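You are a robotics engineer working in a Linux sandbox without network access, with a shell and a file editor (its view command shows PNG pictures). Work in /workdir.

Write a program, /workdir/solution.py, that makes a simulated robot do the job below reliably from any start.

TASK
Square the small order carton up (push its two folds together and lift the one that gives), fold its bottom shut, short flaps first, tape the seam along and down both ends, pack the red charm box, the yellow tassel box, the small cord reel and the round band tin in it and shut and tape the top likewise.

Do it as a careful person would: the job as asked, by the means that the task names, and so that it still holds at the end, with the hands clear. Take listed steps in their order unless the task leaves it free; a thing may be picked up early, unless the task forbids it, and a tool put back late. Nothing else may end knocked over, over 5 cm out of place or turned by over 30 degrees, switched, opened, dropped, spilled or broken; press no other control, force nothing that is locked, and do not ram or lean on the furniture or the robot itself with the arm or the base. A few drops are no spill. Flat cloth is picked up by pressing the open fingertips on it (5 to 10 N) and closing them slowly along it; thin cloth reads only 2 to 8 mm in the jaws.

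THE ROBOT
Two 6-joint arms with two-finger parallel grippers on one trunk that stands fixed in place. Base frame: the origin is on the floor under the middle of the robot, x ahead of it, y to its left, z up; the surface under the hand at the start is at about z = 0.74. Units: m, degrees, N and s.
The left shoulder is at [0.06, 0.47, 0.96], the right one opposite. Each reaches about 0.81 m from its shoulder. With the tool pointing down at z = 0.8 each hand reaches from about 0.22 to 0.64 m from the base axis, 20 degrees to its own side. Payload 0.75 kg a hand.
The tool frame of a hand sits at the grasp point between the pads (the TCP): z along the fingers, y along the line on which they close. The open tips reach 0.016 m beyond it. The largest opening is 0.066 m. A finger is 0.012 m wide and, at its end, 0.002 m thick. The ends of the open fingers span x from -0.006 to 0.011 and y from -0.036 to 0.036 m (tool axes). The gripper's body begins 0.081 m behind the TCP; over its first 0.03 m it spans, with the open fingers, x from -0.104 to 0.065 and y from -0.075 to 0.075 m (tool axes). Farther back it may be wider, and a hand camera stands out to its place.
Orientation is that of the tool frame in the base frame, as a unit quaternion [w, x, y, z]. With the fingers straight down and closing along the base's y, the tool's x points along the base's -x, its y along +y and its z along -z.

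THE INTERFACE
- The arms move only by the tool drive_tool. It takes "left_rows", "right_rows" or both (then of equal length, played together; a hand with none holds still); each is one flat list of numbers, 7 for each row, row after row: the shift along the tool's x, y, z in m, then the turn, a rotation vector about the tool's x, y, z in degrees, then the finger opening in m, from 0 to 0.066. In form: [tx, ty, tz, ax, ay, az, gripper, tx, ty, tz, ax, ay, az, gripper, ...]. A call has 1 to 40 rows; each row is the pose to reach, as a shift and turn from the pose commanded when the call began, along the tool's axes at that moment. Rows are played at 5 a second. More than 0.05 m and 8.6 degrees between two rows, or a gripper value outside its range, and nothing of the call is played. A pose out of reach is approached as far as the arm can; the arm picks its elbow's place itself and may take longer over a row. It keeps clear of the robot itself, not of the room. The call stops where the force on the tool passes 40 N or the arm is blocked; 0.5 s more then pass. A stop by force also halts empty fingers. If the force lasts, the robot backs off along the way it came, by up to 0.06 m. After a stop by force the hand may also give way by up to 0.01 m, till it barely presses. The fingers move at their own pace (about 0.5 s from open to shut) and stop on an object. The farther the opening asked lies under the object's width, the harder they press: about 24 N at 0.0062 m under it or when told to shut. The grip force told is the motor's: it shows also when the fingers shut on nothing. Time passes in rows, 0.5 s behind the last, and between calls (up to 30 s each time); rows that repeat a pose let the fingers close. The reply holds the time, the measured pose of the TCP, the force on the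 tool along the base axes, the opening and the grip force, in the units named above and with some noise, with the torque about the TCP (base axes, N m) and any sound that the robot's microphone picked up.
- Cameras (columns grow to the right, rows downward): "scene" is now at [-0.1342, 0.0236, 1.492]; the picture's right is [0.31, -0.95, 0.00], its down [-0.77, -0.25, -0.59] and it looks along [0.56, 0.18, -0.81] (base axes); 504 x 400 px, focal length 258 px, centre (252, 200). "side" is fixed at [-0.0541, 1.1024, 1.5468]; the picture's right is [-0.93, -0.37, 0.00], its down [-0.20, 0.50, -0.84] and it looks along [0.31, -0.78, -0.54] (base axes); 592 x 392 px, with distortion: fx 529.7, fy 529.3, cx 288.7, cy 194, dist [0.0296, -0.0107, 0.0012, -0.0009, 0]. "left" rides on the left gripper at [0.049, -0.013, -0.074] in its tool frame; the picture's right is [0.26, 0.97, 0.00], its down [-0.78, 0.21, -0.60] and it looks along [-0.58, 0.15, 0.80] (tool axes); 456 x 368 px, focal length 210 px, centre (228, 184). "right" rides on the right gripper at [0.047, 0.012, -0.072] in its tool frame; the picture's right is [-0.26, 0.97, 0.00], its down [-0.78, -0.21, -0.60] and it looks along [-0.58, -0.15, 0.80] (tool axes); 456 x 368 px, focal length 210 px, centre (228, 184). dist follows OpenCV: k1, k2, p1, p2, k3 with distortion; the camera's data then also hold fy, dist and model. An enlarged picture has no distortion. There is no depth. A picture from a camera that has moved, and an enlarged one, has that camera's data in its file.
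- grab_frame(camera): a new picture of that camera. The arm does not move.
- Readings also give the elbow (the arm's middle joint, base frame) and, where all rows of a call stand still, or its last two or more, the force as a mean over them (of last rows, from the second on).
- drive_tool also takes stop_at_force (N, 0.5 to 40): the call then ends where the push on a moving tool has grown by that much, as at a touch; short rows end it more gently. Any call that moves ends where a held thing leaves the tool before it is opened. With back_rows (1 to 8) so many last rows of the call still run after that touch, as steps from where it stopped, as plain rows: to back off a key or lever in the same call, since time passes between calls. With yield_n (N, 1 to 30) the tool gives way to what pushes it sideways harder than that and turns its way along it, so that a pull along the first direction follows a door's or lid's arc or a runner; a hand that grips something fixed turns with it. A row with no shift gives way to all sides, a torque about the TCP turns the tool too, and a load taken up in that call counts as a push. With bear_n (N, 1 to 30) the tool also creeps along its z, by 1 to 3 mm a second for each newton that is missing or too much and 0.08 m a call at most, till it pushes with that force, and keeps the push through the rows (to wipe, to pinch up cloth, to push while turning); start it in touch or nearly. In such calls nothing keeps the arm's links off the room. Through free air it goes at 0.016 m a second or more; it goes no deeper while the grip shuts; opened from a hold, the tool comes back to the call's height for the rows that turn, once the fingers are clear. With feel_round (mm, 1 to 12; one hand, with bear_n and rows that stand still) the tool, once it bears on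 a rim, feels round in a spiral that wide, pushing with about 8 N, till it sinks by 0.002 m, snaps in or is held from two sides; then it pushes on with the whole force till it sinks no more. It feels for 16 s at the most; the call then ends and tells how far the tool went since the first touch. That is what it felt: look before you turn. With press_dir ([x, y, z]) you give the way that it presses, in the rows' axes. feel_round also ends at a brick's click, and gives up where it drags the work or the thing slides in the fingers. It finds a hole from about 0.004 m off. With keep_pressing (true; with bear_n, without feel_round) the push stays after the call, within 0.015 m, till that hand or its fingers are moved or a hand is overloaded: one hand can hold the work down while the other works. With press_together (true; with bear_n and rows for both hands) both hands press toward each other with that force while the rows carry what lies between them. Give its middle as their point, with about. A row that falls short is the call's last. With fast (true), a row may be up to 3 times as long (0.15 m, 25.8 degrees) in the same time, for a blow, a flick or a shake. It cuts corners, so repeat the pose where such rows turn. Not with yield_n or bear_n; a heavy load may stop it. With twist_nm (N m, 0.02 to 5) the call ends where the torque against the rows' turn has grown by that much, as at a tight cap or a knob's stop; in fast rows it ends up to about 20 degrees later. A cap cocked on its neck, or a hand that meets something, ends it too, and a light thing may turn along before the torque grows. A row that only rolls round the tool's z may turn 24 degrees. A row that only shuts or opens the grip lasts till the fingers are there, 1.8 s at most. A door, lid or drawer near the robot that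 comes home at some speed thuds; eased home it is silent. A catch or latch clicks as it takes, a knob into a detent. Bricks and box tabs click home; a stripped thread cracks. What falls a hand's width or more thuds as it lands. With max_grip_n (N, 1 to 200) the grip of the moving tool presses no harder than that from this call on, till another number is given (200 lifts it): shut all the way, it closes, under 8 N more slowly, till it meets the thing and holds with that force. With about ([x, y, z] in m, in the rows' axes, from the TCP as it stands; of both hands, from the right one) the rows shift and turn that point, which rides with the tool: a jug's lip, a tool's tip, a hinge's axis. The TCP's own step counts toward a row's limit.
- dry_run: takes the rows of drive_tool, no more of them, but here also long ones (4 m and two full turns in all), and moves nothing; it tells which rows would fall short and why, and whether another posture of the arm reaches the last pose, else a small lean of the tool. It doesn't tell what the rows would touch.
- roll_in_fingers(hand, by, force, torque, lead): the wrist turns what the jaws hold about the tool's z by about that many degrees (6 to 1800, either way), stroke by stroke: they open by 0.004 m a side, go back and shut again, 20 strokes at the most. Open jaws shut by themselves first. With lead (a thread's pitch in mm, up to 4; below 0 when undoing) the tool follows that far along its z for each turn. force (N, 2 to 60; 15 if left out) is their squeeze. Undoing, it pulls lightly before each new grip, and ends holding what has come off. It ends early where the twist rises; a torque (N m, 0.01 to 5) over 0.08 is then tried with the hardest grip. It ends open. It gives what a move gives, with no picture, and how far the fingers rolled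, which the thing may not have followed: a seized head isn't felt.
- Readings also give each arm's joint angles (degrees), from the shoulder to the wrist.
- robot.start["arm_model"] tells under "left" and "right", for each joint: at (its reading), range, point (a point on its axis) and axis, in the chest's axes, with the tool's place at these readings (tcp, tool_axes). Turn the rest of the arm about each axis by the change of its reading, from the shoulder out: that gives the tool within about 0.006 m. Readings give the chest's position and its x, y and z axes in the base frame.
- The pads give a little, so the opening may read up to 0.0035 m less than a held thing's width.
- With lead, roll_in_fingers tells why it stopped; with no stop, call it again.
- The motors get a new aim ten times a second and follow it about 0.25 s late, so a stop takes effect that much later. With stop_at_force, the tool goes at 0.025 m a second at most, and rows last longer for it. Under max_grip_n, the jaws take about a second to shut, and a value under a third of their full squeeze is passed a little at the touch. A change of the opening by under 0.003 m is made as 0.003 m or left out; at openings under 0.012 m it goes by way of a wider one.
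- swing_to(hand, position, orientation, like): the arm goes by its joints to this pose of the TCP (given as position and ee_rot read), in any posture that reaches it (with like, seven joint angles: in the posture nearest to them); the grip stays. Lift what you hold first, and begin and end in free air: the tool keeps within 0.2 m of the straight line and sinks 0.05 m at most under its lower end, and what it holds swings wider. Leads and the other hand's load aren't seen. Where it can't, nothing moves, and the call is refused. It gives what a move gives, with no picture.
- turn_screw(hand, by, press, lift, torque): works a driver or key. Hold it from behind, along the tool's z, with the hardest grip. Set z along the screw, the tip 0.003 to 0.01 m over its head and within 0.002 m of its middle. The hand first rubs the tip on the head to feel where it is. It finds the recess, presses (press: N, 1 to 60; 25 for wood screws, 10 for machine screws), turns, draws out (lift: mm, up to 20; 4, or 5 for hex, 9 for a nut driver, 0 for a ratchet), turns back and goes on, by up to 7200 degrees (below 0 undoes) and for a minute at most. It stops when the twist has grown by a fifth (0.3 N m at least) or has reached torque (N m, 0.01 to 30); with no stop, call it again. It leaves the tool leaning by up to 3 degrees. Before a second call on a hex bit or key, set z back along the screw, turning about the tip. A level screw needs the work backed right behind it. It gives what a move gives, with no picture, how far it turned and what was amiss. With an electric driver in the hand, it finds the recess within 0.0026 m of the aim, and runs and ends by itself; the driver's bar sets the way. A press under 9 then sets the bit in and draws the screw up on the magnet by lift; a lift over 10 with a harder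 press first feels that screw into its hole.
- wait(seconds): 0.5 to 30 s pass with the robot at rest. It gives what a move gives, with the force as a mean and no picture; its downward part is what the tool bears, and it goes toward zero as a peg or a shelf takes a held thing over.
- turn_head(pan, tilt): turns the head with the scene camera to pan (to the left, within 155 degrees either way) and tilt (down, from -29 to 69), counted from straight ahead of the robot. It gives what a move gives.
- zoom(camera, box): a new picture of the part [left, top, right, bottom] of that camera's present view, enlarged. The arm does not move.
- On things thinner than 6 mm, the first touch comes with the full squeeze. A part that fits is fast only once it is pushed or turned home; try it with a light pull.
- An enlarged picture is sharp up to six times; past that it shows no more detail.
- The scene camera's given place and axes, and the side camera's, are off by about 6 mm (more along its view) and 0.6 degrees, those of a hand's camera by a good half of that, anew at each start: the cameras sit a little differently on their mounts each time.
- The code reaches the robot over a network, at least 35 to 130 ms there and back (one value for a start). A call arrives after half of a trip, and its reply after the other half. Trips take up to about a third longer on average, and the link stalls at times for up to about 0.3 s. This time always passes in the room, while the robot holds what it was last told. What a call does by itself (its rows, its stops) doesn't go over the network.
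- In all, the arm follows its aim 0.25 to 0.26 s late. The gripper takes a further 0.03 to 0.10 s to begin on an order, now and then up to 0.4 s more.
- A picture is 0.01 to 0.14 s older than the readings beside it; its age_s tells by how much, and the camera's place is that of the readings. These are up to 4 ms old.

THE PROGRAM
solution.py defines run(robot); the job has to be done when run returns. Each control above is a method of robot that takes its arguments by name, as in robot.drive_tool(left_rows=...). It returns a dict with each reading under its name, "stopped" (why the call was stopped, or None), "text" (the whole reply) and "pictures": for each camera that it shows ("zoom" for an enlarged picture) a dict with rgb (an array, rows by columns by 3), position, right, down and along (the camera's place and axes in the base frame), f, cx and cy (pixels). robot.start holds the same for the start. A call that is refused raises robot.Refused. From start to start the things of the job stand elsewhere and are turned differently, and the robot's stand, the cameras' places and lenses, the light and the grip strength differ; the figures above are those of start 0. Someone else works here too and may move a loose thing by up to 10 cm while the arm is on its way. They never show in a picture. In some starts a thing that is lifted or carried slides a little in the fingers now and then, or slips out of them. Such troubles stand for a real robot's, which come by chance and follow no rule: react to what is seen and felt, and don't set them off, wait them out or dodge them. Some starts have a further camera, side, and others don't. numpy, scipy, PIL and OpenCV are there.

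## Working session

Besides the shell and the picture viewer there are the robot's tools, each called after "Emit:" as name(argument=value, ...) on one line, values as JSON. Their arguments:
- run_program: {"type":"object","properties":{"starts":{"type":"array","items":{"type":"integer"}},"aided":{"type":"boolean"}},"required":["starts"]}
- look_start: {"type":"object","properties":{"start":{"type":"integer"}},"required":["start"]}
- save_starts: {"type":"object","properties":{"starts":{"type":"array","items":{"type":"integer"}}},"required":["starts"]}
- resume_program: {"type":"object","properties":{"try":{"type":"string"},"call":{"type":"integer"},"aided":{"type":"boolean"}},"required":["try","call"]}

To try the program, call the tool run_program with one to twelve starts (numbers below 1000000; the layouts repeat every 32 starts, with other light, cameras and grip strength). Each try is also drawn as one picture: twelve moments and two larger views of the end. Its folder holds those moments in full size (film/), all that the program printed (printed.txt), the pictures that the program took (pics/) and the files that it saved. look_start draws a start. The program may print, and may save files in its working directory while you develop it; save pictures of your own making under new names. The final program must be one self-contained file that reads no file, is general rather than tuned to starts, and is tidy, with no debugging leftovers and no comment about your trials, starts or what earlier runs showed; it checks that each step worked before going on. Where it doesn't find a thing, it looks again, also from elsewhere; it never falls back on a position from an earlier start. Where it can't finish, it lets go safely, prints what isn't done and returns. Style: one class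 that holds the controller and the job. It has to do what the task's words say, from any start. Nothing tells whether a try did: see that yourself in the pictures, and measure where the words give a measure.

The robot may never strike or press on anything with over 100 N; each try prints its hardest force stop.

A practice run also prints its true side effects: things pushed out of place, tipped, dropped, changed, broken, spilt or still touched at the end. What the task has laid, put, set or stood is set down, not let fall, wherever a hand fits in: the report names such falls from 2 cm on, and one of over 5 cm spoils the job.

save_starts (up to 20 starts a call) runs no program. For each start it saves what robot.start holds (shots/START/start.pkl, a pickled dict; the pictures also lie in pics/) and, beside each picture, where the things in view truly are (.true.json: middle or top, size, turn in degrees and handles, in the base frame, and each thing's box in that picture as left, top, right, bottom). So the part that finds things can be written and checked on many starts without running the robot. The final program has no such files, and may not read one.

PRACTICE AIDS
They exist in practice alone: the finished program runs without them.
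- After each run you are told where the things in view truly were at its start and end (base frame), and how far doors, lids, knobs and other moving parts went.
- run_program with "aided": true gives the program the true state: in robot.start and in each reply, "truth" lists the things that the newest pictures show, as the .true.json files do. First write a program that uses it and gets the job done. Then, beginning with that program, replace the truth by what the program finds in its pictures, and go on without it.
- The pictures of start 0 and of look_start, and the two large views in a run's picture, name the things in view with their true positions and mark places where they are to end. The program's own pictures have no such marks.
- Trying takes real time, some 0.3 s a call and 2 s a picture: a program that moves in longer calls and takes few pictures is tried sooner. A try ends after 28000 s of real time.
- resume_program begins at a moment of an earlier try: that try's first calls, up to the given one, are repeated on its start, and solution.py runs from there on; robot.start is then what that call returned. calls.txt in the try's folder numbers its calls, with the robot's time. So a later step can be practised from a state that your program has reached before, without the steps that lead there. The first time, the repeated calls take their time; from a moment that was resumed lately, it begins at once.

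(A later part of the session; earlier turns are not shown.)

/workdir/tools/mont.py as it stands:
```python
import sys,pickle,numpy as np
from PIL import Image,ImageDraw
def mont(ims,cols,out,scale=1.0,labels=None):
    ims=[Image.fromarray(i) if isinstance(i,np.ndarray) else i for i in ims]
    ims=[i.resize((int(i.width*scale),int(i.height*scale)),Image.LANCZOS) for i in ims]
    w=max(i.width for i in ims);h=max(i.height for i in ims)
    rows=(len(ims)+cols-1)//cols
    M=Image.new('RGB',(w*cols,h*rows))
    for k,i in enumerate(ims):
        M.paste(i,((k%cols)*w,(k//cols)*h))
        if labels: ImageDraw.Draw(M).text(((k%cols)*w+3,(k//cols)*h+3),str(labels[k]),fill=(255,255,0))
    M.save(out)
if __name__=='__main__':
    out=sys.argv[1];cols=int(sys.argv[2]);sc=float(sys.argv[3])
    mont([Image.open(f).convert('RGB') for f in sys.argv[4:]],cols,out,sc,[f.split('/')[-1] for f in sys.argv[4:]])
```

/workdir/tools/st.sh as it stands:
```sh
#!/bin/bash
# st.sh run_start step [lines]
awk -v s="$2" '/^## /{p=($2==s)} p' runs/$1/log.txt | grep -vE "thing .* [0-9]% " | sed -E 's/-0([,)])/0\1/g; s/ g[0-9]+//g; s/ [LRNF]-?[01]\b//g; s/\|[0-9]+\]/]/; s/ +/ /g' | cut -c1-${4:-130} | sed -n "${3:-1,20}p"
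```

```bash
cd /workdir; cat src/ctrl.py src/see.py
```

```text
    # ---------------------------------------------------------------- readings and moves

    def call(self, name, **arguments):
        try:
            reply = getattr(self.robot, name)(**arguments)
        except self.robot.Refused as refusal:
            raise Trouble(f'the robot refused {name}: {refusal}') from None
        if 'left_position' in reply:
            self.now = reply
        return reply

    def pose(self, hand):
        w, x, y, z = self.now[hand + '_ee_rot']
        return vec(*self.now[hand + '_position']), Rotation.from_quat([x, y, z, w]).as_matrix()

    def joints(self, hand):
        return posture(hand, *self.pose(hand))

    def force(self, hand):
        return vec(*self.now[hand + '_force'])

    def width(self, hand):
        return self.now[hand + '_finger_gap']

    def tip(self, hand):
        p, R = self.pose(hand)
        return p + TIP * R[:, 2]

    def rebase(self, hand):
        """Takes the measured pose as the one aimed at, as the robot does after a stop."""
        self.sent[hand] = self.pose(hand)
        self.goal[hand] = Way(*self.pose(hand))
        self.lead[hand], self.strain[hand] = np.zeros(6), np.zeros(6)

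    def anchor(self, hand):
        """Books what a free hand is off its goal as an offset, which later moves make up for."""
        (p, R), goal = self.pose(hand), self.goal[hand]
        p0, R0 = forward(hand, posture(hand, goal.p, goal.R) + self.lead[hand])
        self.offset[hand] = self.sent[hand][0] - p0 + goal.p - p, goal.R @ R.T @ self.sent[hand][1] @ R0.T

    def command(self, hand, before, q, strain):
        """The pose to command so that the arm gets from one posture to the next against friction and load."""
        change = q - before
        self.lead[hand] = np.clip(self.lead[hand] + 4 * change, -DRAG, DRAG)
        p, R = forward(hand, q + self.lead[hand] + strain)
        return p + self.offset[hand][0], self.offset[hand][1] @ R

    def subdivided(self, rows):
        """The rows, with more put in where a step is longer than the robot takes."""
        fine = []
        for last, row in zip([self.sent, *rows], rows):
            parts = int(max(max(norm(row[h][0] - last[h][0]) / 0.048, norm(rotvec(last[h][1].T @ row[h][1])) / 8.3) for h in row)) + 1
            fine += [{h: (*between(last[h], row[h], (k + 1) / parts), row[h][2]) for h in row} for k in range(parts)]
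        return fine

    def play(self, tracks, bearing=None, **options):
        """Plays equally long lists of (position, orientation, opening); returns whether it got to their end."""
        rows = [dict(zip(tracks, row)) for row in zip(*tracks.values())]
        while rows:
            rows = self.subdivided(rows)
            count = 1
            while count < min(40, len(rows)) and all(norm(rotvec(self.sent[h][1].T @ rows[count][h][1])) < 150 for h in tracks):
                count += 1
            part, rows, lists = rows[:count], rows[count:], {}
            for h in tracks:
                p0, R0 = self.sent[h]
                lists[h + '_rows'] = [round(float(v), 5) for p, R, gap in (row[h] for row in part)
                                      for v in (*(R0.T @ (p - p0)), *rotvec(R0.T @ R), np.clip(gap, 0, OPEN))]
                if bearing is not None:
                    options.update(bear_n=norm(bearing), press_dir=list(R0.T @ unit(bearing)))
            reply = self.call('drive_tool', **lists, **options)
            followed = bearing is None and 'out of reach' not in reply['text']  # otherwise the robot aims at where it is
            for h in tracks:
                self.sent[h], self.gap[h] = part[-1][h][:2] if followed else self.pose(h), part[-1][h][2]
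                if reply['stopped']:
                    self.rebase(h)
            why = (reply['stopped'] or '').split(';')[0]
            for h in tracks:
                self.check_hold(h, 'held thing' in why and f'{h} hand' in why)
            if 'held thing' in why:
                return False
            if why:
                raise Trouble(why)
        return True

    def check_hold(self, hand, gone=False):
        """Gives a thing up for lost if it has left the hand; it is then looked for from where it was taken."""
        if self.held[hand]:
            name, _, place = self.held[hand]
            if gone or self.width(hand) < GIRTH[name] - 0.008:
                self.things[name], self.held[hand], self.gap[hand] = place, None, self.width(hand)
                raise Trouble(f'the {name} is not in the hand')

    def go(self, step=0.03, hold=0, left=None, right=None, **options):
        """Moves one hand or both in straight lines through waypoints, by about step per row."""
        ways = {h: [w] if isinstance(w, Way) else list(w) for h, w in (('left', left), ('right', right)) if w}
        tracks = {h: [] for h in ways}
        at = {h: posture(h, *self.goal[h][:2]) for h in ways}
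        for k in range(max(map(len, ways.values()))):
            to = {h: w[min(k, len(w) - 1)] for h, w in ways.items()}
            count = int(max(max(norm(to[h].p - self.goal[h].p) / step, norm(rotvec(self.goal[h].R.T @ to[h].R)) / 6.5) for h in ways) - 1e-3) + 1
            for h, way in to.items():
                strain = np.zeros(6)
                if way.force is not None:
                    q = posture(h, way.p, way.R)
                    strain = np.degrees(torques(h, q, way.force, way.at) / STIFFNESS)
                    strain *= MOST_STRAIN / max(MOST_STRAIN, norm(forward(h, q + strain)[0] - way.p))
                gap = (tracks[h][-1][2] if tracks[h] else self.gap[h]) if way.gap is None else way.gap
                for s in np.arange(1, count + 1) / count:
                    q = posture(h, *between(self.goal[h], way, s))
                    q = np.clip(at[h] + wrap(q - at[h]), LOWEST - vec(2, 5, 4, 3, 12, 2), HIGHEST + 1)
                    tracks[h].append((*self.command(h, at[h], q, self.strain[h] + s * (strain - self.strain[h])), gap))
                    at[h] = q
                self.goal[h], self.strain[h] = way, strain
        return self.play({h: t + t[-1:] * hold for h, t in tracks.items()}, **options)

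    def settle(self, *hands, tolerance=0.002):
        """Brings free hands exactly to their goals."""
        for _ in range(2):
            off = [h for h in hands if norm(self.pose(h)[0] - self.goal[h].p) > tolerance]
            for h in off:
                self.anchor(h)
            if off:
                self.go(**{h: self.goal[h] for h in off})

    def grip(self, hand, gap, **options):
        goal = self.goal[hand]
        return self.go(hold=2, **{hand: goal._replace(gap=gap)}, **options)

    def press(self, hand, force, rows=7, **options):
        """Creeps down till the hand bears on something with this force."""
        self.go(hold=rows, bearing=-force * Z, **{hand: self.goal[hand]}, **options)
        self.rebase(hand)

    def travel(self, hand, way):
        """Moves a free hand to a waypoint by its joints, round whatever is in the way."""
        end = posture(hand, way.p, way.R)
        if slack(end) < -3:
            raise Trouble(f'the {hand} hand cannot reach its place')
        if way.gap is not None:
            self.gap[hand] = way.gap
        if self.now[hand + '_joint angles'][5] < 0:
            self.unflip(hand)
        start = posture(hand, *self.goal[hand][:2])
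        chain = self.route(hand, start, end, 0.035) or self.route(hand, start, end, 0.012)
        if chain is None:
            raise Trouble(f'the {hand} hand has no free way')
        track = []
        for a, b in zip(chain, chain[1:]):
            p, R = forward(hand, np.linspace(a, b, 21))
            speed = max(np.linalg.norm(np.diff(p, axis=0), axis=1).max() / 0.038, np.abs(b - a).max() / 200,
                        np.linalg.norm(rotvec(R[:-1].transpose(0, 2, 1) @ R[1:]), axis=1).max() / 7)
            qs = np.linspace(a, b, int(20 * speed) + 2)
            track += [(*self.command(hand, q0, q1, 0), self.gap[hand]) for q0, q1 in zip(qs, qs[1:])]
        self.goal[hand], self.strain[hand] = Way(way.p, way.R), np.zeros(6)
        self.play({hand: track + track[-1:]})
        self.anchor(hand)

    def unflip(self, hand):
        """Brings a wrist that has bent through straight back to its usual side."""
        p, R = self.pose(hand)
        p = vec(*p[:2], max(p[2], 1.0))
        self.go(**{hand: Way(p, R)})
        like = np.insert(posture(hand, p, DOWN) * np.where([1, 0, 0, 1, 0, 1], -SIDE[hand], 1), 2, 0)
        self.call('swing_to', hand=hand, position=list(p), orientation=[0, 0, 1, 0], like=list(like))
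        self.rebase(hand)

    def balls(self, hand):
        return np.vstack([hand_shape(self.gap[hand]), *(LOAD[self.held[hand].name] if self.held[hand] else [])])

    def clearance(self, hand, qs, boxes):
        """How far each of these postures keeps from the boxes and from the other arm."""
        centres, radii = arm_shape(hand, qs, self.balls(hand))
        others, sizes = arm_shape(OTHER[hand], self.joints(OTHER[hand]), self.balls(OTHER[hand]))
        apart = (np.linalg.norm(centres[:, :, None] - others[0], axis=-1) - sizes).min(-1)
        for box in boxes:
            apart = np.minimum(apart, box_distance(centres, box))
        return (apart - radii).min(-1)

    def route(self, hand, start, end, margin):
        """The shortest chain of postures found from start to end that keeps clear of everything."""
        boxes = self.obstacles()
        ends = [(forward(hand, q), min(margin, self.clearance(hand, q, boxes)[0]) - 0.003) for q in (start, end)]

        def free(chain):
            qs = np.vstack([np.linspace(a, b, int(np.abs(b - a).max() / 3) + 2) for a, b in zip(chain, chain[1:])])
            gone = np.cumsum(np.abs(np.diff(qs, axis=0, prepend=qs[:1])) @ vec(8, 8, 6, 2, 3, 2) / 1000)
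            need = np.minimum(margin, np.minimum(ends[0][1] + 0.1 * gone, ends[1][1] + 0.1 * (gone[-1] - gone)))
            reach = np.linalg.norm((links(hand, qs)[1] - shoulder(hand))[:, :2], axis=1)
            return reach.min() >= min(0.14, reach[0], reach[-1]) - 0.01 and (self.clearance(hand, qs, boxes) >= need).all()

        def length(chain):
            return sum(np.max(np.abs(b - a) * vec(1.5, 1.5, 1.5, 1, 1, 1)) for a, b in zip(chain, chain[1:]))

        def near(p, R, size):
            away = unit(shoulder(hand) - p) * rng.random() + Z * rng.random() - R[:, 2] * rng.random() + 0.4 * rng.normal(size=3)
            return posture(hand, p + size * rng.random() * unit(away), R)

        if free([start, end]):
            return [start, end]
        rng, best = np.random.default_rng(0), None
        for attempt in range(1500):
            if best and attempt > 250:
                break
            size = 0.15 + 0.25 * rng.random()
            vias = [near(*pose, size) for pose, _ in ends]
            middle = (vias[0] + vias[1]) / 2 + rng.normal(size=6) * vec(20, 15, 15, 15, 15, 15) + vec(15 * SIDE[hand], -15, 0, 0, 0, 0)
            vias = [vias[:1], vias[1:], vias, [middle], [vias[0], middle, vias[1]]][attempt % 5]
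            chain = [start, *vias, end]
            if min(map(slack, vias)) >= 0 and (not best or length(chain) < length(best)) and free(chain):
                best = chain
        return best

    # ---------------------------------------------------------------- looking

    def picture(self, camera, box=None):
        """A new picture with its colours sorted, and with what the robot itself hides."""
        reply = self.call('zoom', camera=camera, box=box) if box else self.call('grab_frame', camera=camera)
        raw = reply['pictures']['zoom' if box else camera]
        view = {key: np.asarray(raw[key]) for key in ('rgb', 'position', 'right', 'down', 'along', 'f', 'cx', 'cy')}
        view = {**remounted(view, self.mount[camera]), **colours(view['rgb'])}
        hidden = silhouette(view, [PLATFORM] if camera == 'scene' else self.fingers(camera))
        for hand in set(HANDS) - {camera}:
            centres, radii = arm_shape(hand, self.joints(hand), hand_shape(self.gap[hand]))
            hidden |= discs(view, centres[0], radii + 0.012)
        return {**view, 'clear': hidden == 0}

    def fingers(self, hand):
        (p, R), half = self.pose(hand), self.width(hand) / 2
        wedge = np.vstack([cuboid((-0.007, half - 0.001, TIP), (0.007, half + 0.003, TIP)), cuboid((-0.028, half - 0.001, -0.05), (0.028, half + 0.035, -0.05))])
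        return [p + wedge * (1, side, 1) @ R.T for side in (-1, 1)]

    def face(self, pan=0, tilt=50):
        self.call('turn_head', pan=pan, tilt=tilt)
        self.scene = self.picture('scene')

    def look(self, point, reach):
        """An enlarged picture of the scene that reaches so far to both sides of a point."""
        size = vec(*self.scene['clear'].shape[::-1])
        half = size * min(0.5, reach * self.scene['f'] / ((point - self.scene['position']) @ self.scene['along']) / size[0])
        middle = np.clip(project(self.scene, point), half, size - half)
        return self.picture('scene', [round(float(c)) for c in (*(middle - half), *(middle + half))])

    def foreground(self, view):
        """The pixels of a view that don't lie before the brown and orange things in the background."""
        first, mask = self.backdrop
        scale = view['f'] / first['f']
        shift = vec((scale, 0, view['cx'] - scale * first['cx']), (0, scale, view['cy'] - scale * first['cy']))
        return cv2.warpAffine(mask, shift, view['clear'].shape[::-1]) == 0

    def survey(self):
        self.park(*HANDS)
        self.face()
        view = self.look(vec(0.46, -0.03, TABLE), 0.65)
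        patches = blobs(view['kraft'], 11)
        if not patches:
            raise Trouble('the carton is not to be seen')
        self.centre, self.yaw = footprint(view, patches[0], TABLE)[:2]
        self.calibrate_head()
        view = self.look(vec(0.46, -0.03, TABLE), 0.65)
        own = cv2.dilate(silhouette(view, placed(carton('lying', FLAT), *self.centre[:2], self.yaw)), np.ones((5, 5)))
        self.backdrop = view, cv2.dilate(np.uint8(~view['grey'] & ~view['blue'] & (own == 0)), np.ones((3, 3)))
        white = unproject(view, np.vstack([patch for patch in blobs(view['white']) if len(patch) > 2500] or [(0, 0)]), TABLE)
        white = white[np.abs(white[:, 1] - self.centre[1]) < 0.3]
        if len(white):
            foot = white[white[:, 0] < white[:, 0].min() + 0.12]
            self.leaflet = easel(foot[:, 0].min(), foot[:, 1].min() - 0.02, foot[:, 1].max() + 0.02)
        for patch in blobs(view['blue']):
            floor = unproject(view, patch, TABLE)
            if floor[:, 0].min() < 0.24:
                self.edge = floor[np.abs(floor[:, 1]) < 0.4, 0].max(initial=self.edge)
        for name in SIZE:
            self.find(name)
        self.wall = self.things[GUN][0][1] - 0.24
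        for hand in HANDS:
            self.calibrate_hand(hand)

    def calibrate_head(self):
        """Finds the flat carton, and the error of the scene camera's mount from how the carton seems to shift as the head turns."""
        corners, sightings = cuboid((-0.2, -0.13, 0.75), (0.2, 0.13, 0.75))[::2], []
        for pan, tilt in ((35, 55), (-35, 55), (0, 69), (0, 32), (0, 50)):
            self.face(pan, tilt)
            view = self.look(self.centre, 0.3)
            slots = [np.mean([np.min(sample(view, 'light', self.at(along, across, 0.012) + np.outer(np.linspace(-0.02, 0.02, 40), heading(self.yaw))))
                              for across in (-0.11, -0.09, -0.07, 0.07, 0.09, 0.11)]) for along in (0.035, -0.035)]
            self.yaw = wrap(self.yaw - 90 + 180 * (slots[1] < slots[0] and not sightings)) + 90
            (*pose, scale), doubt = match(view, view['kraft'] - 1.0 * (view['clear'] & ~view['kraft']),
                                          lambda x, y, yaw, scale: placed(carton('lying', FLAT) * (scale, scale, 1), x, y, yaw),
                                          (*self.centre[:2], self.yaw, 1), (0.01, 0.01, 3, 0.02))
            if doubt < 0.1:
                self.centre, self.yaw = vec(*pose[:2], TABLE), pose[2]
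                sightings.append((view, project(view, placed([corners * (scale, scale, 1)], *pose)[0])))
        if len(sightings) < 3:
            raise Trouble('the flat carton is not to be made out')
        usual = vec(0.005, 0.005, 0.008, 0.6, 0.6, 0.6)

        def misfit(x):
            off = [unproject(remounted(view, x[3:] * usual), pixels, 0.75) - placed([corners], *x[:3])[0] for view, pixels in sightings]
            return np.append(np.ravel(off) / 0.001, x[3:])

        x = least_squares(misfit, [*self.centre[:2], self.yaw, *np.zeros(6)]).x
        self.centre, self.yaw, self.mount['scene'] = vec(*x[:2], TABLE), x[2], self.mount['scene'] + x[3:] * usual

    def calibrate_hand(self, hand):
        """Corrects the place of a hand's camera by where it sees the fingertips, with the carton behind them."""
        spot = self.at(0.08 * SIDE[hand] * np.sign(sin(self.yaw)), 0)
        outward = azimuth(spot - shoulder(hand))
        self.travel(hand, tip_at(spot + 0.08 * Z - 0.07 * heading(outward), aim(outward, 15, 180), OPEN))
        view, (p, R), offsets = self.picture(hand), self.pose(hand), []
        pixels = np.vstack(blobs(~view['kraft'] & (view['light'] < np.median(view['light'][view['kraft']]) - 0.5)) or [(0, 0)])
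        for side in (-1, 1):
            corner = p + R @ (0.006, side * self.width(hand) / 2, TIP)
            expected, beyond = project(view, np.array([corner, corner + R @ (0.001, -0.001 * side, 0.001)]))
            near = pixels[np.linalg.norm(pixels - expected, axis=1) < 35]
            if len(near):
                offsets.append((expected - near[np.argmax(near @ (beyond - expected))]) * ((corner - view['position']) @ view['along']) / view['f'])
        self.note('tips', np.array(offsets) * 1000)
        if len(offsets) == 2 and norm(offsets[0] - offsets[1]) < 0.008:
            self.mount[hand][:2] += np.mean(offsets, 0)
        self.park(hand)

    def sight_carton(self, guesses=None, slope=0.0):
        """Fits the carton to a new picture from each guess (yaw, skew), a flat one at a slope; returns whether it looks as expected."""
        view, (near, far, short) = self.look(self.centre, 0.33), self.flaps
        evidence = (view['kraft'] & self.foreground(view)) - 1.0 * ((view['grey'] | view['blue']) & view['clear'])
        flex = 3.0 if self.stance in RIM else 0.3
        fits = [match(view, evidence, lambda x, y, yaw, *angles: placed(carton(self.stance, *angles, short, slope * (skew < 8)), x, y, yaw),
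                      (*self.centre[:2], yaw, skew, near, far), (0.02, 0.02, 5, 0.3 if skew < 8 or self.stance == 'top' else 2 if short else 7, flex, flex), 40)
                for yaw, skew in guesses or [(self.yaw, 90 if short else self.skew)]]
        (x, y, yaw, *angles), doubt = min(fits, key=lambda fit: fit[1])
        self.note('fit', doubt, angles)
        if doubt < 0.1:
            self.centre, self.yaw, self.skew = vec(x, y, self.centre[2]), yaw, angles[0]
        return doubt < 0.1

    def find_carton(self):
        """Finds the carton, if need be with the hands out of the way."""
        if not self.sight_carton():
            self.park(*self.free_hands())
            skews = (90,) if self.stance in RIM else (FLAT, 22, 85)
            if not self.sight_carton([(self.yaw + turned, skew) for turned in (0, -30, 30) for skew in skews]):
                raise Trouble('the carton does not stand as it should')

    def fit_thing(self, name, view, guesses):
        """Fits a thing to a view from each guess (x, y, yaw); takes the best fit if it is good."""
        own = binary_fill_holes(np.any([view[tint] for tint in TINT[name]], 0))
        evidence = own - 1.0 * (view['clear'] & ~own & ~view['kraft'])
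        fits = [match(view, evidence, lambda x, y, yaw, up: placed([solid + up * Z for solid in SHAPE[name]], x, y, yaw),
                      (*guess, 0), (0.02, 0.02, 15, 0.002), 8) for guess in guesses]
        (x, y, yaw, _), doubt = min(fits, key=lambda fit: fit[1], default=(np.zeros(4), 1))
        self.note('fit', name, doubt)
        good = doubt < 0.2 + 0.04 * self.failures  # a thing that has fallen may lie aslant
        if good:
            self.things[name] = vec(x, y, TABLE + SIZE[name][2] / 2), wrap(yaw)
        return good

    def sight(self, name, hand=None):
        """Looks at a thing where it was last seen, with a hand's camera or from close up with the head's."""
        middle, yaw = self.things[name]
        return self.fit_thing(name, self.picture(hand) if hand else self.look(middle, 0.08 + SIZE[name][0] / 2), [(*middle[:2], yaw)])

    def search(self, name):
        """Looks for a thing all over the table."""
        view, guesses = self.look(vec(0.46, -0.03, TABLE), 0.65), []
        for patch in blobs(binary_fill_holes(view[TINT[name][0]])):
            middle, yaw, length, _ = footprint(view, patch, TABLE + SIZE[name][2] * 0.8)
            if 0.03 < length < 0.2 and (0.255 if name == TIN else 0.2) < middle[0] < 0.8:
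                guesses += [(*(middle - turn(Z, yaw) @ ROLL)[:2], yaw) for yaw in range(0, 360, 45)] if name == GUN else [(*middle[:2], yaw)]
        return self.fit_thing(name, view, guesses) and self.sight(name)

    def find(self, name):
        """Finds a thing on the table, if need be with the hands out of the way and the head turned elsewhere."""
        if name in self.things and self.sight(name) or self.search(name):
            return
        self.park(*self.free_hands())
        found = False
        for pan in (0, -30, 30):
            if not found:
                self.face(pan)
                found = self.search(name)
        self.face()
        if not found:
            raise Trouble(f'the {name} is not to be found')

    def find_roller(self):
        """How far the roller of the held gun truly is from where the arm's readings put it; None if it is not to be made out."""
        p, R = self.pose('right')
        G = R @ GUN_TOOL.T
        roller = p - G @ GUN_TCP
        view = self.look(roller - 0.07 * G[:, 0], 0.17)
        box = cv2.dilate(silhouette(view, placed(carton(self.stance, 90, *self.flaps), *self.centre[:2], self.yaw)), np.ones((15, 15))) > 0
        own = binary_fill_holes(~view['grey'] & ~view['blue'] & ~(view['kraft'] & box))
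        evidence = (own & (self.foreground(view) | box | view['red'])) - 1.0 * (view['clear'] & ~own & ~view['white'])

        def shape(*x):
            turned = G @ Rotation.from_rotvec(x[3:], degrees=True).as_matrix()
            return [(solid - ROLLER - GUN_LEVEL * Z) @ turned.T + roller + G @ x[:3] for solid in SHAPE[GUN]]

        x, doubt = match(view, evidence, shape, np.zeros(6), (0.005, 0.009, 0.009, 2.5, 2.5, 2.5), 40)
        ray = unit(roller - view['position']) @ G
        shift = x[:3] - ray * (ray @ x[:3])  # one picture tells too little of the distance
        self.note('roller', shift * 1000, x[3:], doubt)
        return G @ shift if doubt < 0.25 and norm(shift) < 0.05 else None
```

View /workdir/view/a.png

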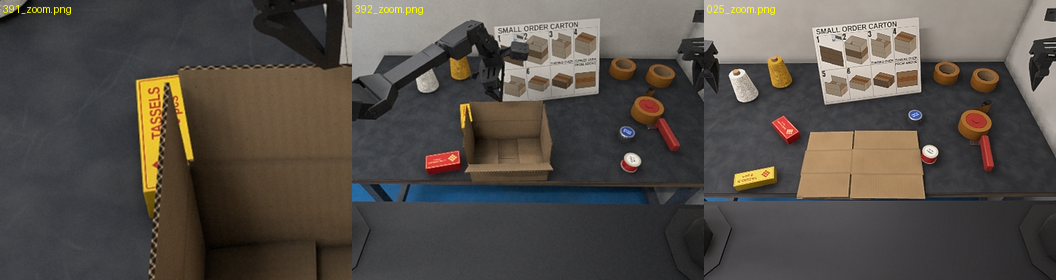

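```bash
cd /workdir; cat src/eye.py; cat dev/aided.py | head -80
```

```text
# Tints as logarithms of red over green and green over blue.
TINTS = {'grey': (0, 0), 'kraft': (0.2, 0.32), 'orange': (0.45, 0.68), 'yellow': (0.2, 1.1), 'red': (1.0, 0.1), 'blue': (-0.22, -0.42)}


def colours(rgb):
    """Sorts the pixels of a picture by their tint, and the untinted ones by their brightness too."""
    light = np.log(cv2.GaussianBlur(rgb.astype(np.float32), (0, 0), 0.8) + 4)
    tint = -np.diff(light, axis=-1)
    tint -= np.median(tint[np.abs(tint).max(-1) < 0.15], 0)
    nearest = np.linalg.norm(tint[:, :, None] - np.float32(list(TINTS.values())), axis=-1).argmin(-1)
    masks = {name: nearest == k for k, name in enumerate(TINTS)}
    light = light[..., 1] - np.percentile(light[..., 1][masks['grey']], 40)
    return {**masks, 'white': masks['grey'] & (light > 0.7), 'light': light, 'warmth': tint[..., 0]}


def project(view, points):
    d = points - view['position']
    depth = np.maximum(d @ view['along'], 0.01)
    return np.stack([view['cx'] + view['f'] * (d @ view['right']) / depth, view['cy'] + view['f'] * (d @ view['down']) / depth], -1)


def unproject(view, pixels, height):
    """The points at a given height that pixels show."""
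    offsets = (np.asarray(pixels, float) - (view['cx'], view['cy'])) / view['f']
    rays = view['along'] + offsets @ np.array([view['right'], view['down']])
    return view['position'] + rays * (height - view['position'][2]) / np.minimum(rays[..., 2:], -0.05)


def sample(view, channel, points):
    columns, rows = np.clip(project(view, points), 0, vec(*view[channel].shape[1::-1]) - 1).astype(int).T
    return view[channel][rows, columns]


def remounted(view, error):
    """A view whose camera is shifted along and turned about its own axes."""
    axes = np.array([view['right'], view['down'], view['along']])
    right, down, along = Rotation.from_rotvec(error[3:], degrees=True).as_matrix().T @ axes
    return {**view, 'position': view['position'] + error[:3] @ axes, 'right': right, 'down': down, 'along': along}


def cuboid(low, high):
    return np.array([(x, y, z) for x in (low[0], high[0]) for y in (low[1], high[1]) for z in (low[2], high[2])])


def drum(radius, low, high, centre=(0, 0)):
    return np.array([(centre[0] + radius * cos(a), centre[1] + radius * sin(a), z) for a in range(0, 360, 15) for z in (low, high)])


def placed(solids, x, y, yaw):
    R = turn(Z, yaw)
    return [solid @ R.T + (x, y, 0) for solid in solids]


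def silhouette(view, solids):
    """The mask that the convex hulls of these sets of points cover in a view."""
    mask = np.zeros(view['rgb'].shape[:2], np.uint8)
    for solid in solids:
        cv2.fillConvexPoly(mask, cv2.convexHull((16 * project(view, solid) - 8).astype(np.int32)), 1, shift=4)
    return mask


def match(view, evidence, shape, guess, spread, stiffness=0.0):
    """Finds the parameters at which a shape's silhouette covers the most evidence (1 for it, -1 against it).

    Returns them with the share of the telling pixels in and round the silhouette that contradict it."""
    guess, spread, evidence = vec(*guess), vec(*spread), evidence.astype(np.float32)

    def cost(x):
        mask = silhouette(view, shape(*guess + x * spread))
        return stiffness * x @ x - cv2.mean(evidence, mask)[0] * cv2.countNonZero(mask)

    x = np.zeros(len(guess))
    for size in (1, -0.4, 0.15):
        simplex = x + size * np.eye(len(x) + 1, len(x))
        x = minimize(cost, x, method='Nelder-Mead', options={'initial_simplex': simplex, 'xatol': 0.01, 'fatol': 5}).x
    mask = silhouette(view, shape(*guess + x * spread))
    near = cv2.dilate(mask, np.ones((15, 15))) > 0
    wrong = ((evidence * (2.0 * mask - 1) < 0) & near).sum()
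    return guess + x * spread, (wrong + 1) / (((evidence > 0) & near).sum() + wrong + 1)


def blobs(mask, thinnest=3):
    """The pixels of each connected patch of a mask, the largest first."""
    count, labels = cv2.connectedComponents(cv2.morphologyEx(mask.astype(np.uint8), cv2.MORPH_OPEN, np.ones((thinnest, thinnest))))
    return sorted((np.argwhere(labels == k)[:, ::-1] + 0.5 for k in range(1, count)), key=len, reverse=True)


def footprint(view, pixels, height):
    """Middle, yaw, length and width of the rectangle round a patch that lies at a given height."""
    middle, (length, width), yaw = cv2.minAreaRect(unproject(view, pixels, height)[:, :2].astype(np.float32))
    return vec(*middle, height), yaw + 90 * (width > length), max(length, width), min(length, width)


def carton(stance, skew, near=0.0, far=0.0, short=0.0, slope=0.0):
    """The walls and flaps of the carton about its middle, x along it; the angles are those of the upper flaps."""
    side = 0.173 * vec(-cos(skew), sin(skew), 0)
    corners = [END * X - side / 2, -END * X - side / 2, -END * X + side / 2, END * X + side / 2]
    faces = []
    for a, b, angle, length in zip(corners, corners[1:] + corners[:1], (far, short, near, short), (0.086, 0.078) * 2):
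        along, rim = unit(b - a), 0.051 * Z
        faces.append([a - rim, b - rim, b + rim, a + rim])
        flaps = [(rim, Z * cos(angle) + np.cross(along, Z) * sin(angle))] + [(-rim, -Z)] * (stance != 'top')
        faces += [[p + level + s * length * way for p in (a + 0.005 * along, b - 0.005 * along) for s in (0, 1)] for level, way in flaps]
    if stance == 'top':
        faces.append([corner - rim for corner in corners])
    if stance in RIM:
        return np.array(faces) + (RIM[stance] - 0.051) * Z
    faces = np.array(faces)[..., [0, 2, 1]] + (TABLE + 0.002 + side[1] / 2) * Z
    return faces + slope * (FOLD - faces[..., :1]) * Z


def discs(view, centres, radii):
    """The mask that balls cover in a view."""
    mask = np.zeros(view['rgb'].shape[:2], np.uint8)
    for pixel, radius, depth in zip(project(view, centres), radii, (centres - view['position']) @ view['along']):
        if depth > radius:
            cv2.circle(mask, [int(c) for c in pixel], int(view['f'] * radius / depth), 1, -1)
    return mask
import time, pickle, json, os, traceback
LAY = pickle.load(open('/workdir/dev/layouts.pkl', 'rb')); BACK = pickle.load(open('/workdir/dev/back.pkl', 'rb'))
def _f(v, k=1000): return ','.join('%.0f' % (x * k) for x in np.ravel(v))

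def small(v):
    if isinstance(v, tuple): return small(v[0]), v[1]
    return {k: x for k, x in v.items() if k in ('position', 'right', 'down', 'along', 'f', 'cx', 'cy', 'clear')}

MAXTR = 4; CAM = False
class Dev(Job):
    def __init__(self, robot):
        self.calls = 0; self.T = {}; self.seen = {}; self.out = open('log.txt', 'w', buffering=1); self.sounds = []
        super().__init__(robot); self.take(robot.start)
    def say(self, *a): print(*a, file=self.out)
    def take(self, r):
        self.seen = {t['name'].replace('small order carton ', ''): t for t in r.get('truth') or []}; self.T.update(self.seen)
    def call(self, name, **kw):
        r = super().call(name, **kw); self.calls += 1
        if r.get('pictures'): self.take(r)
        for l in r['text'].split('\n'):
            if 'heard' in l: self.sounds.append(l.split('heard:')[-1].strip()[:30])
            elif name == 'drive_tool' and not r.get('stopped') and not l.startswith(('t:', 'left_', 'right_', 'chest', 'head', 'left joints', 'right joints', 'stops so far')): self.say('   TEXT', self.calls, l[:130])
        if r.get('stopped'):
            self.say('   STOP', self.calls, str(r['stopped'])[8:100].replace('the force on the tool passed its limit', 'limit').split('(the r')[0].split(';')[0], *[h[0] + _f(self.pose(h)[0] - self.goal[h].p) + ' F' + _f(self.force(h), 1) for h in HANDS if h in str(r['stopped'])[:40]])
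            for h in HANDS:
                if h in str(r['stopped'])[:40] and 'blocked' in str(r['stopped']): self.say('     q', _f(r[h + '_joint angles'], 1), 'goal', _f(posture(h, *self.goal[h][:2]), 1), 'grip', r[h + '_gripper_force'])
            if 'limit' in str(r['stopped']):
                self.hard = getattr(self, 'hard', 0) + 1
        return r
    def peek(self, P=None, half=.3):
        p = self.scene; d = (self.centre if P is None else vec(*P)) - p['position']; z = d @ p['along']
        u, v = p['cx'] + p['f'] * (d @ p['right']) / z, p['cy'] + p['f'] * (d @ p['down']) / z
        h = min(half * p['f'] / z, 252); k = 400 / 504; u = np.clip(u, h, 504 - h); v = np.clip(v, h * k, 400 - h * k)
        return self.call('zoom', camera='scene', box=[int(round(x)) for x in (u - h, v - h * k, u + h, v + h * k)])['pictures']['zoom']
    def true_carton(self):
        T = self.T
        if self.stance == 'lying' and self.skew < 8:
            a, b = vec(*T['left wall']['centre']), vec(*T['back wall']['centre'])
            return vec(*((.17 * a + .24 * b) / .41)[:2], TABLE), azimuth(a - b)
        if 'small order carton' not in self.seen: self.say('   no front wall'); return self.centre, self.yaw
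        f = T['small order carton']; yaw = self.yaw + wrap(f['yaw'] - self.yaw, 180)
        if self.stance == 'lying': return vec(*f['centre'][:2], TABLE), yaw
        return vec(*f['centre'][:2], RIM[self.stance]) + heading(yaw - 90) * .085 * (1 if self.stance == 'bottom' else -1), yaw
    def state(self):
        s = ''
        if 'left wall' in self.seen: s += 'wall%.0f' % self.seen['left wall']['now']
        if self.stance in RIM:
            for n, t in self.seen.items():
                if n.endswith(self.stance + ' flap'):
                    d = vec(*t['pivot']) - self.centre; a, b = d @ heading(self.yaw), d @ heading(self.yaw - 90)
                    s += ' ' + ({'left': 'L', 'right': 'R'}.get(n.split()[0]) or ('F' if b > 0 else 'N')) + '%.0f' % t['now']
        if 'left wall' in self.seen and 'right wall' in self.seen and self.skew > 8:
            dz = self.seen['left wall']['centre'][2] - self.seen['right wall']['centre'][2]
            if abs(dz) > .004: s += ' pitch%.0f' % (dz * 1000)
        f = self.seen.get('small order carton')
        if f and self.skew > 8:
            c, yaw = self.true_carton(); d = c - self.centre
            s += ' d(%s) yaw%.0f z%.0f t%s' % (_f([d @ heading(self.yaw), d @ heading(self.yaw - 90)]), yaw, f['centre'][2] * 1000, f.get('tilt'))
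        return s
    def note(self, tag, *a):
        if tag == 'trouble': self.say('!TROUBLE', a[0][:90]); self.tr = getattr(self, 'tr', 0) + 1
        if tag == 'trouble' and self.tr > MAXTR: self.note('end'); raise RuntimeError('dev stop')
        if tag == 'trouble': return
        if tag == "lean": return self.say("   lean", *a)
        if tag == 'fit': self.last = a; return
        if tag in ('tips', 'roller', 'taped'): return self.say('  ', tag, *[str(np.round(x, 2 if np.ndim(x) == 0 else 0).tolist()).replace(' ', '').replace('.0,', ',').replace('.0]', ']') for x in a])
        self.peek(self.things[a[0]][0] if a and isinstance(a[0], str) and a[0] in self.things else None)
        s = f'[{self.calls}|{self.now["t"]:.0f}] {tag} ' + ' '.join(x.split()[-2] if isinstance(x, str) else str(np.round(x, 3).tolist()).replace(' ', '') for x in a) + ':'
        for h in HANDS:
            if norm(self.goal[h].p - vec(0.33, 0.4 * SIDE[h], 1.12)) > .01: s += f' {h[0].upper()} e({_f(self.pose(h)[0] - self.goal[h].p)}) F({_f(self.force(h), 1)}) g{self.width(h) * 1000:.0f}'
        if a and isinstance(a[0], str) and a[0] in self.seen:
            t = self.seen[a[0]]; h = 'left' if 'box' in a[0] else 'right'; s += f' item-tcp({_f((vec(*t["centre"]) - self.pose(h)[0]) @ self.pose(h)[1])}) t{t.get("tilt")}'
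        elif a and isinstance(a[0], str) and a[0] == GUN: s += ' gunyaw%.0f/%s tool%.0f' % (self.things[GUN][1], self.T.get('red tape gun', {}).get('yaw'), wrap(azimuth(self.goal['right'].R[:, 1]) + 90, 180))
        elif tag == 'roll':
            p, R = self.pose('right'); G = R @ GUN_TOOL.T; r = p - G @ self.gun_tcp - self.centre; A = np.array([heading(self.yaw), heading(self.yaw - 90), Z])
            s = f'[{self.calls}] roll {_f(a[0])} read({_f(A @ r)}) F({_f(A @ self.force("right"), 1)}) g{self.width("right") * 1000:.1f} ' + self.true_roller()
            if getattr(self, 'cam', CAM) and a[0][0] > .1: self.call('grab_frame', camera='right')
        else: s += ' | ' + self.state()
        if tag in ('clamped', '.') and self.stance != 'top' and self.gap['right'] < .01:
            u = unit(self.tip('left') - self.tip('right')); y = self.pose('left')[1][:, 1]; A = np.array([u, y, np.cross(y, u)])
```

```bash
cd /workdir; sed -n 80,153p dev/aided.py; tools/st.sh 088_start14 3 14 220; tools/st.sh 088_start14 4 14 200
```

```text
            u = unit(self.tip('left') - self.tip('right')); y = self.pose('left')[1][:, 1]; A = np.array([u, y, np.cross(y, u)])
            for h in HANDS:
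                if h + ' wall' in self.seen: s += ' %s<%s>' % (h[0], _f(A @ (self.tip(h) - self.seen[h + ' wall']['centre'])))
        self.say(s, *dict.fromkeys(self.sounds)); self.sounds = []
    def route(self, hand, start, end, *a):
        chain = super().route(hand, start, end, *a)
        if chain and len(chain) > 2 and self.held[hand]: self.say('   route', *[_f(q, 1) for q in chain])
        return chain
    fine = False
    def both(self, ways, **kw):
        if not self.fine or len(ways) < 2: return super().both(ways, **kw)
        for w in ways: super().both([w], **kw); self.note('.')
    def sight_carton(self, *a, **k):
        old = self.centre, self.yaw; ok = super().sight_carton(*a, **k); new = self.centre, self.yaw
        s = ''
        if self.seen:
            try:
                c, yaw = self.true_carton(); d = new[0] - c
                if self.stance == 'lying' and self.skew > 8: d -= heading(yaw) * -.0865 * cos(self.seen['left wall']['now'])
                s = 'E(%s,%.0f)' % (_f([d @ heading(yaw), d @ heading(yaw - 90)]), wrap(new[1] - yaw))
                self.centre, self.yaw = old; s += ' ' + self.state(); self.centre, self.yaw = new
            except KeyError: pass
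        self.say(f'[{self.calls}]   carton', ('' if ok else 'BAD') + '%.0f%%' % (100 * self.last[0]), s, '|', np.round(self.last[1]).astype(int).tolist()); return ok
    def fit_thing(self, name, view, guesses):
        ok = super().fit_thing(name, view, guesses); t = self.seen.get('red ' + name if name == GUN else name)
        self.say(f'[{self.calls}]   thing', name.split()[-2][:3], ('' if ok else 'BAD') + '%.0f%%' % (100 * self.last[1]), 'E(%s,%.0f)' % (_f((self.things[name][0] - t['centre'])[:2]), wrap(self.things[name][1] - t['yaw'], 180) * (SIZE[name][0] > .06)) if t and ok else ''); return ok
    def calibrate_head(self):
        super().calibrate_head()
        try: c, yaw = self.true_carton(); self.say('   head', _f(self.centre - c), '%.1f' % wrap(self.yaw - yaw))
        except KeyError: pass
    def survey(self):
        super().survey(); self.say('   edge %.2f wall %.2f' % (self.edge, self.wall))
    def find_roller(self):
        self.keep = None; r = super().find_roller(); p, R = self.pose('right'); G = R @ GUN_TOOL.T; A = np.array([heading(self.yaw), heading(self.yaw - 90), Z])
        self.say('   seen(%s)' % _f(A @ (p - G @ GUN_TCP + (0 if r is None else r) - self.centre)), self.true_roller())
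        pickle.dump(dict(view=self.keep, now={k: v for k, v in self.now.items() if k != 'pictures'}, T=dict(self.T), seen=self.seen, **{k: getattr(self, k) for k in ('centre', 'yaw', 'stance', 'flaps', 'gap', 'mount')}), open(f'roller{self.calls}.pkl', 'wb'))
        return r
    def look(self, *a):
        v = super().look(*a); self.keep = {k: v[k] for k in ('rgb', 'position', 'right', 'down', 'along', 'f', 'cx', 'cy', 'clear')}; return v
    def roller_truth(self):
        t = self.seen.get('red tape gun'); p, R = self.pose('right'); G = R @ GUN_TOOL.T
        if t: self.say('   gun centre off', _f((vec(*t['centre']) - (p - G @ (GUN_TCP + ROLLER))) @ G))
    def true_roller(self):
        t = self.seen.get('red tape gun')
        if not t or 'handles' not in t: return ''
        p, R = self.pose('right'); G = R @ GUN_TOOL.T; c = vec(*t['centre']); hd = vec(*t['handles'][0]) - c
        def off(x):
            Q = Rotation.from_rotvec(x, degrees=True).as_matrix() @ G
            return [*(Q @ (-.0925, -.0175, 0) - hd) * 1000, np.degrees(np.arccos(Q[2, 2])) - t['tilt'], wrap(azimuth(Q[:, 0]) - t['yaw']) * norm(Q[:2, 0]), *(x * .02)]
        x = least_squares(off, np.zeros(3)).x; Q = Rotation.from_rotvec(x, degrees=True).as_matrix() @ G
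        f = self.T['small order carton']; yaw = self.yaw + wrap(f['yaw'] - self.yaw, 180); cc = vec(*f['centre'][:2], RIM[self.stance]) + heading(yaw - 90) * .085 * (1 if self.stance == 'bottom' else -1)
        A = np.array([heading(yaw), heading(yaw - 90), Z]); B = A @ Q
        return 'TRUE(%s) lean%.0f w(%s) rot(%s)' % (_f(A @ (c + Q @ ROLLER - cc)), np.degrees(np.arctan2(-B[0, 0], -B[2, 0])), _f(np.degrees(B[::2, 2]), 1), _f(x @ G, 1))
    def inside(self):
        self.peek(half=.2); s = ''
        for n in (YELLOW, RED, TIN, REEL):
            if n not in self.things and n in self.seen:
                t = self.seen[n]; d = vec(*t['centre']) - self.centre
                s += ' %s(%s) y%.0f t%s' % (n.split()[-2], _f([d @ heading(self.yaw), d @ heading(self.yaw - 90), d[2]]), wrap(t['yaw'] - self.yaw, 180), t.get('tilt'))
        self.say('   inside', s, self.state())
    def run(self):
        first, last = 0, LAST
        if self.robot.start['t'] > 0:
            first = RESUME[1]; self.__dict__.update(pickle.load(open(f'/workdir/runs/{RESUME[0]}/st{first}.pkl', 'rb'))); self.goal = {h: Way(*w) for h, w in self.goal.items()}; g = self.gun_rest; self.gun_rest = g and Held(g[0], Way(*g[1]), g[2]); self.hard = self.tr = 0; self.sounds = []
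        for i, (what, step) in list(enumerate(self.plan()))[first:last]:
            d = {k: v for k, v in self.__dict__.items() if k not in ('robot', 'now', 'out', 'keep')}; d['goal'] = {h: tuple(w) for h, w in self.goal.items()}; g = self.gun_rest; d['gun_rest'] = g and (g[0], tuple(g[1]), g[2])
            d.update({k: small(d[k]) for k in ('scene', 'backdrop') if k in d}); pickle.dump(d, open(f'st{i}.pkl', 'wb')); self.say(f'## {i} {what} @{self.calls}'); self.tr = 0
            try: self.attempt(step)
            except Exception as e:
                self.say('FAILED', repr(e), [f'{f.name}:{f.lineno}' for f in traceback.extract_tb(e.__traceback__)][1:]); return
            if what.startswith('pack'): self.inside()

def run(robot):
    Dev(robot).run()
[141] carton 2% E(-3,-3,1) wall88 d(11,19) yaw93 z876 t90 | [93, 0, 0]
```

```bash
cd /workdir; awk '/^## 3/,0' runs/088_start14/log.txt | cut -c1-210 | head -40
```

```text
## 3 stand the carton up @92
[95]   carton 2% E(-1,-3,0) wall85 d(9,3) yaw89 z742 t0 | [86, 0, 0]
[99|139] clamped : L e(-6,-7,-1) F(-5,10,5) g60 R e(-4,6,1) F(-1,-6,1) g0 | wall84 d(-1,6) yaw90 z742 t0 l<6,-34,-10> r<13,-37,-13>
[101|142] clamped : L e(-7,-11,-9) F(-1,8,-3) g60 R e(-0,7,-7) F(2,-7,-2) g0 | wall86 pitch-6 d(-10,6) yaw90 z864 t1 l<6,-36,-12> r<18,-32,-9>
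[103|146] clamped : L e(-5,-7,-4) F(1,4,-3) g60 R e(-4,9,-0) F(-1,-5,0) g0 | wall87 pitch-63 d(-29,-176) yaw99 z916 t67 l<15,-25,-43> r<17,-34,16>
[105|148] clamped : L e(-8,-12,2) F(-2,1,2) g60 R e(-17,15,2) F(-2,-2,1) g0 | wall111 L0 R-0 F0 pitch-19 d(-49,12) yaw90 z881 t78 l<11,10,7> r<29,-28,27>
!TROUBLE the hands do not hold the carton by its ends
[109]   carton 1% E(16,-2,-0) wall101 R-0 L0 N1 d(-43,26) yaw85 z876 t90 | [79, 0, 1]
## 4 fold the short bottom flaps @109
[112]   carton 1% E(16,-2,-0) wall101 L0 R-0 F0 N1 d(-16,2) yaw85 z876 t90 | [79, 0, 0]
[117|174] clamped : L e(-6,-5,2) F(-0,5,-0) g60 R e(-5,7,-1) F(-4,-6,3) g0 | wall89 R-0 L0 F0 N1 d(-11,4) yaw86 z878 t91 l<10,9,-0> r<15,15,1>
[119|176] clamped : L e(-7,-7,4) F(2,2,-3) g60 R e(-4,3,-1) F(1,-3,-3) g0 | wall89 R-0 L0 F0 N1 pitch5 d(7,-30) yaw88 z879 t90 l<11,8,0> r<15,17,-0>
[121|177] clamped : L e(-2,-3,5) F(2,3,-3) g60 R e(-12,11,-4) F(-1,-2,2) g0 | wall89 R-0 L0 F0 N1 pitch5 d(-6,-1) yaw99 z879 t88 l<8,6,2> r<16,10,6>
[123]   carton 1% E(-5,-1,-0) wall86 R-0 L0 F0 N1 d(-2,0) yaw100 z876 t90 | [93, 0, 1]
[125]   carton 1% E(-3,-1,0) wall88 R-0 L0 F0 N1 d(1,1) yaw100 z876 t90 | [93, 1, 1]
[127]   carton 1% E(1,-1,0) wall90 R-0 L0 F0 N1 d(-2,0) yaw101 z876 t90 | [90, 0, 1]
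[129]   carton 1% E(1,-1,0) wall90 R-0 L0 F0 N1 d(-1,1) yaw101 z876 t90 | [90, 1, 1]
[132]   carton 1% E(1,-2,0) wall90 L0 R-0 N1 F0 d(-1,1) yaw101 z876 t90 | [90, 0, 1]
[134|193] shorts in : L e(-0,3,-1) F(-2,2,1) g66 R e(-0,-2,0) F(-2,-2,4) g66 | wall122 R-5 N1 L1 F0 d(-63,40) yaw76 z876 t90
   STOP 137 in row 4 (right hand): limit at 44 N  r1,11,22 F0,-0,1
!TROUBLE stopped in row 4 (right hand): the force on the tool passed its limit at 44 N (the reading
[141]   carton 2% E(-3,-3,1) wall88 L1 R-1 N1 F0 d(11,19) yaw93 z876 t90 | [93, 0, 0]
[144]   carton 1% E(-3,-3,0) wall88 L1 R-1 N1 F0 d(3,3) yaw93 z876 t90 | [92, 0, 0]
[146|216] shorts in : L e(1,3,3) F(-5,6,10) g66 R e(5,-4,2) F(-2,-4,1) g66 | wall54 R-0 F0 L2 N-0 d(24,-41) yaw122 z876 t90
   STOP 150 in row 2 (right hand): limit at 52 N  r5,11,22 F0,-1,3
!TROUBLE stopped in row 2 (right hand): the force on the tool passed its limit at 52 N (the reading
   STOP 151 in row 7 (right hand): the held thing left the tool r-19,-10,-70 F0,1,0
   STOP 153 in row 4 (right hand): the held thing left the tool r47,205,-202 F-0,0,1
[154]   carton 7% E(-40,16,-7) wall79 R0 N-0 F0 L1 pitch72 d(-63,-3) yaw97 z905 t87 | [107, 1, 1]
[157]   carton BAD18% E(151,16,-80)  R-4 F-0 F0 L1 d(-42,146) yaw170 z977 t146 | [117, -1, 0]
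[162|243] clamped : L e(-16,-14,5) F(-1,1,1) g60 R e(-9,13,-1) F(-2,-2,-0) g5 |  R-4 F-0 F0 L1 d(6,129) yaw173 z950 t144 r<-4,83,-27>
!TROUBLE the hands do not hold the carton by its ends
[166]   carton BAD32% E(153,129,-19) wall74 R-7 N-0 N0 L1 pitch-37 d(-187,-72) yaw109 z1020 t70 | [105, 3, -3]
[167]   carton BAD32% E(153,129,-19) wall74 R-7 N-0 N0 L1 pitch-37 d(-187,-72) yaw109 z1020 t70 | [104, 0, -3]
!TROUBLE the carton does not stand as it should
[168]   carton BAD32% E(153,129,-19) wall74 R-7 N-0 N0 L1 pitch-36 d(-187,-72) yaw109 z1020 t70 | [104, 4, -3]
[169]   carton BAD32% E(153,129,-19) wall74 R-7 N-0 N0 L1 pitch-36 d(-187,-72) yaw109 z1020 t70 | [104, 0, -1]
!TROUBLE the carton does not stand as it should
[170|254] end : | wall74 R-7 N-0 N0 L1 pitch-37 d(-187,-72) yaw109 z1021 t70
FAILED RuntimeError('dev stop') ['attempt:641', 'note:1508']
```

```bash
cd /workdir; grep -E "thing (ban|cor)" runs/088_start7/log.txt | tail -6; cat tools/pics.py | head -20; ls runs/088_start7/pics | grep right | tail -8
```

```text
[353]   thing ban 8% E(1,-3,-0)
[355]   thing ban 4% E(2,-12,-0)
[359]   thing ban 2% E(7,-11,-0)
[377]   thing cor 3% E(0,-3,0)
[379]   thing cor 1% E(0,5,0)
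[381]   thing cor 4% E(6,7,-0)
"""pics.py run scale cols call [call..]: montage of the pictures taken at these calls"""
import sys,glob,os,subprocess
run=sorted(glob.glob(f'runs/{sys.argv[1]}*'))[0]; calls=[l.split() for l in open(run+'/calls.txt')]
z=[int(c[0]) for c in calls if c[3] in('zoom','grab_frame')]
F=sorted(f for f in glob.glob(run+'/pics/*.png') if not f.split('/')[-1].startswith('000'))
zf=[f for f in F if 'zoom' in f]; zz=[int(c[0]) for c in calls if c[3]=='zoom'][-len(zf):]
subprocess.run(['python3','tools/mont.py','view/a.png',sys.argv[3],sys.argv[2]]+[zf[min(range(len(zz)),key=lambda i:abs(zz[i]-int(c)))] for c in sys.argv[4:]],check=True); print('ok')
579_right.json
579_right.png
619_right.json
619_right.png
624_right.json
624_right.png
691_right.json
691_right.png
```

```bash
cd /workdir; ls runs/088_start7/pics | grep right.png | tr '\n' ' '; F=$(ls runs/088_start7/pics/*_right.png | sed -n '5p;7p'); python3 tools/mont.py view/a.png 2 0.8 $F; grep -n -E "TROUBLE|STOP|thing (cor|cha)" runs/088_start4/log.txt | tail -22 | cut -c1-130
```

```text
000_right.png 039_right.png 045_right.png 049_right.png 217_right.png 221_right.png 291_right.png 397_right.png 401_right.png 422_right.png 424_right.png 575_right.png 579_right.png 619_right.png 624_right.png 691_right.png 45:!TROUBLE stopped in row 7 (right hand): the force on the tool passed its limit at 46 N (the reading
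48:[97]   thing cha 0% E(1,-1,0)
50:[99]   thing cor 3% E(1,-2,-0)
52:[101]   thing cor 3% E(1,-2,-0)
53:[103]   thing cor 2% E(-2,-1,-0)
54:[105]   thing cor 2% E(-2,1,-0)
56:   STOP 111 in row 1 (right hand): limit at 40 N  r2,-4,-5 F-1,-0,-1
57:!TROUBLE stopped in row 1 (right hand): the force on the tool passed its limit at 40 N (the reading
60:[116]   thing cha 0% E(1,-1,0)
62:[118]   thing cor BAD100% 
63:[119]   thing cor BAD100% 
64:[122]   thing cor BAD100% 
65:[125]   thing cor BAD100% 
66:[128]   thing cor BAD100% 
67:!TROUBLE the small cord reel is not to be found
70:[133]   thing cha 0% E(2,-1,0)
72:[135]   thing cor BAD100% 
73:[136]   thing cor BAD100% 
74:[139]   thing cor BAD100% 
75:[142]   thing cor BAD100% 
76:[145]   thing cor BAD100% 
77:!TROUBLE the small cord reel is not to be found
```

```bash
cd /workdir; sed -n 28,47p runs/088_start4/log.txt | cut -c1-170; python3 tools/mont.py view/a.png 4 0.6 runs/088_start7/pics/401_right.png runs/088_start7/pics/424_right.png $(ls runs/088_start4/pics/*_right.png | tail -3 | head -2)
```

```text
[69|72] at cord: R e(1,3,0) F(-1,-1,2) g66 item-tcp(10,-2,4) t0
[72|76] gripped cord: R e(2,3,1) F(-1,-1,0) g53 item-tcp(10,-2,4) t0
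   route 51,15,127,-59,23,92 28,-11,124,-35,56,80 6,9,137,-68,22,103
   STOP 74 in row 6 (right hand): the held thing left the tool r-7,165,111 F-0,0,0
!TROUBLE the small cord reel is not in the hand
[76]   carton 1% E(-1,2,-0) wall2 | [4, 0, 0]
[77]   thing tas 1% E(2,-0,-0)
[78]   thing cha 0% E(1,-2,0)
[79]   thing ban 8% E(2,-1,-0)
[80]   thing cor BAD100% 
[81]   thing cor 2% E(3,-3,0)
[82]   thing cor 3% E(1,-2,0)
[83|84] aside cord [0.409,-0.291,0.759] [0.42,-0.5,0.759]: item-tcp(-75,110,362) t0 thud
[84]   thing cor 3% E(2,-2,0)
[86]   thing cor 2% E(-1,-0,0)
[88]   thing cor 3% E(-1,1,-0)
   STOP 92 in row 7 (right hand): limit at 46 N  r3,8,37 F-0,1,2
!TROUBLE stopped in row 7 (right hand): the force on the tool passed its limit at 46 N (the reading
[95]   carton 1% E(-1,2,-0) wall2 | [4, 0, 0]
[96]   thing tas 1% E(3,1,0)
```

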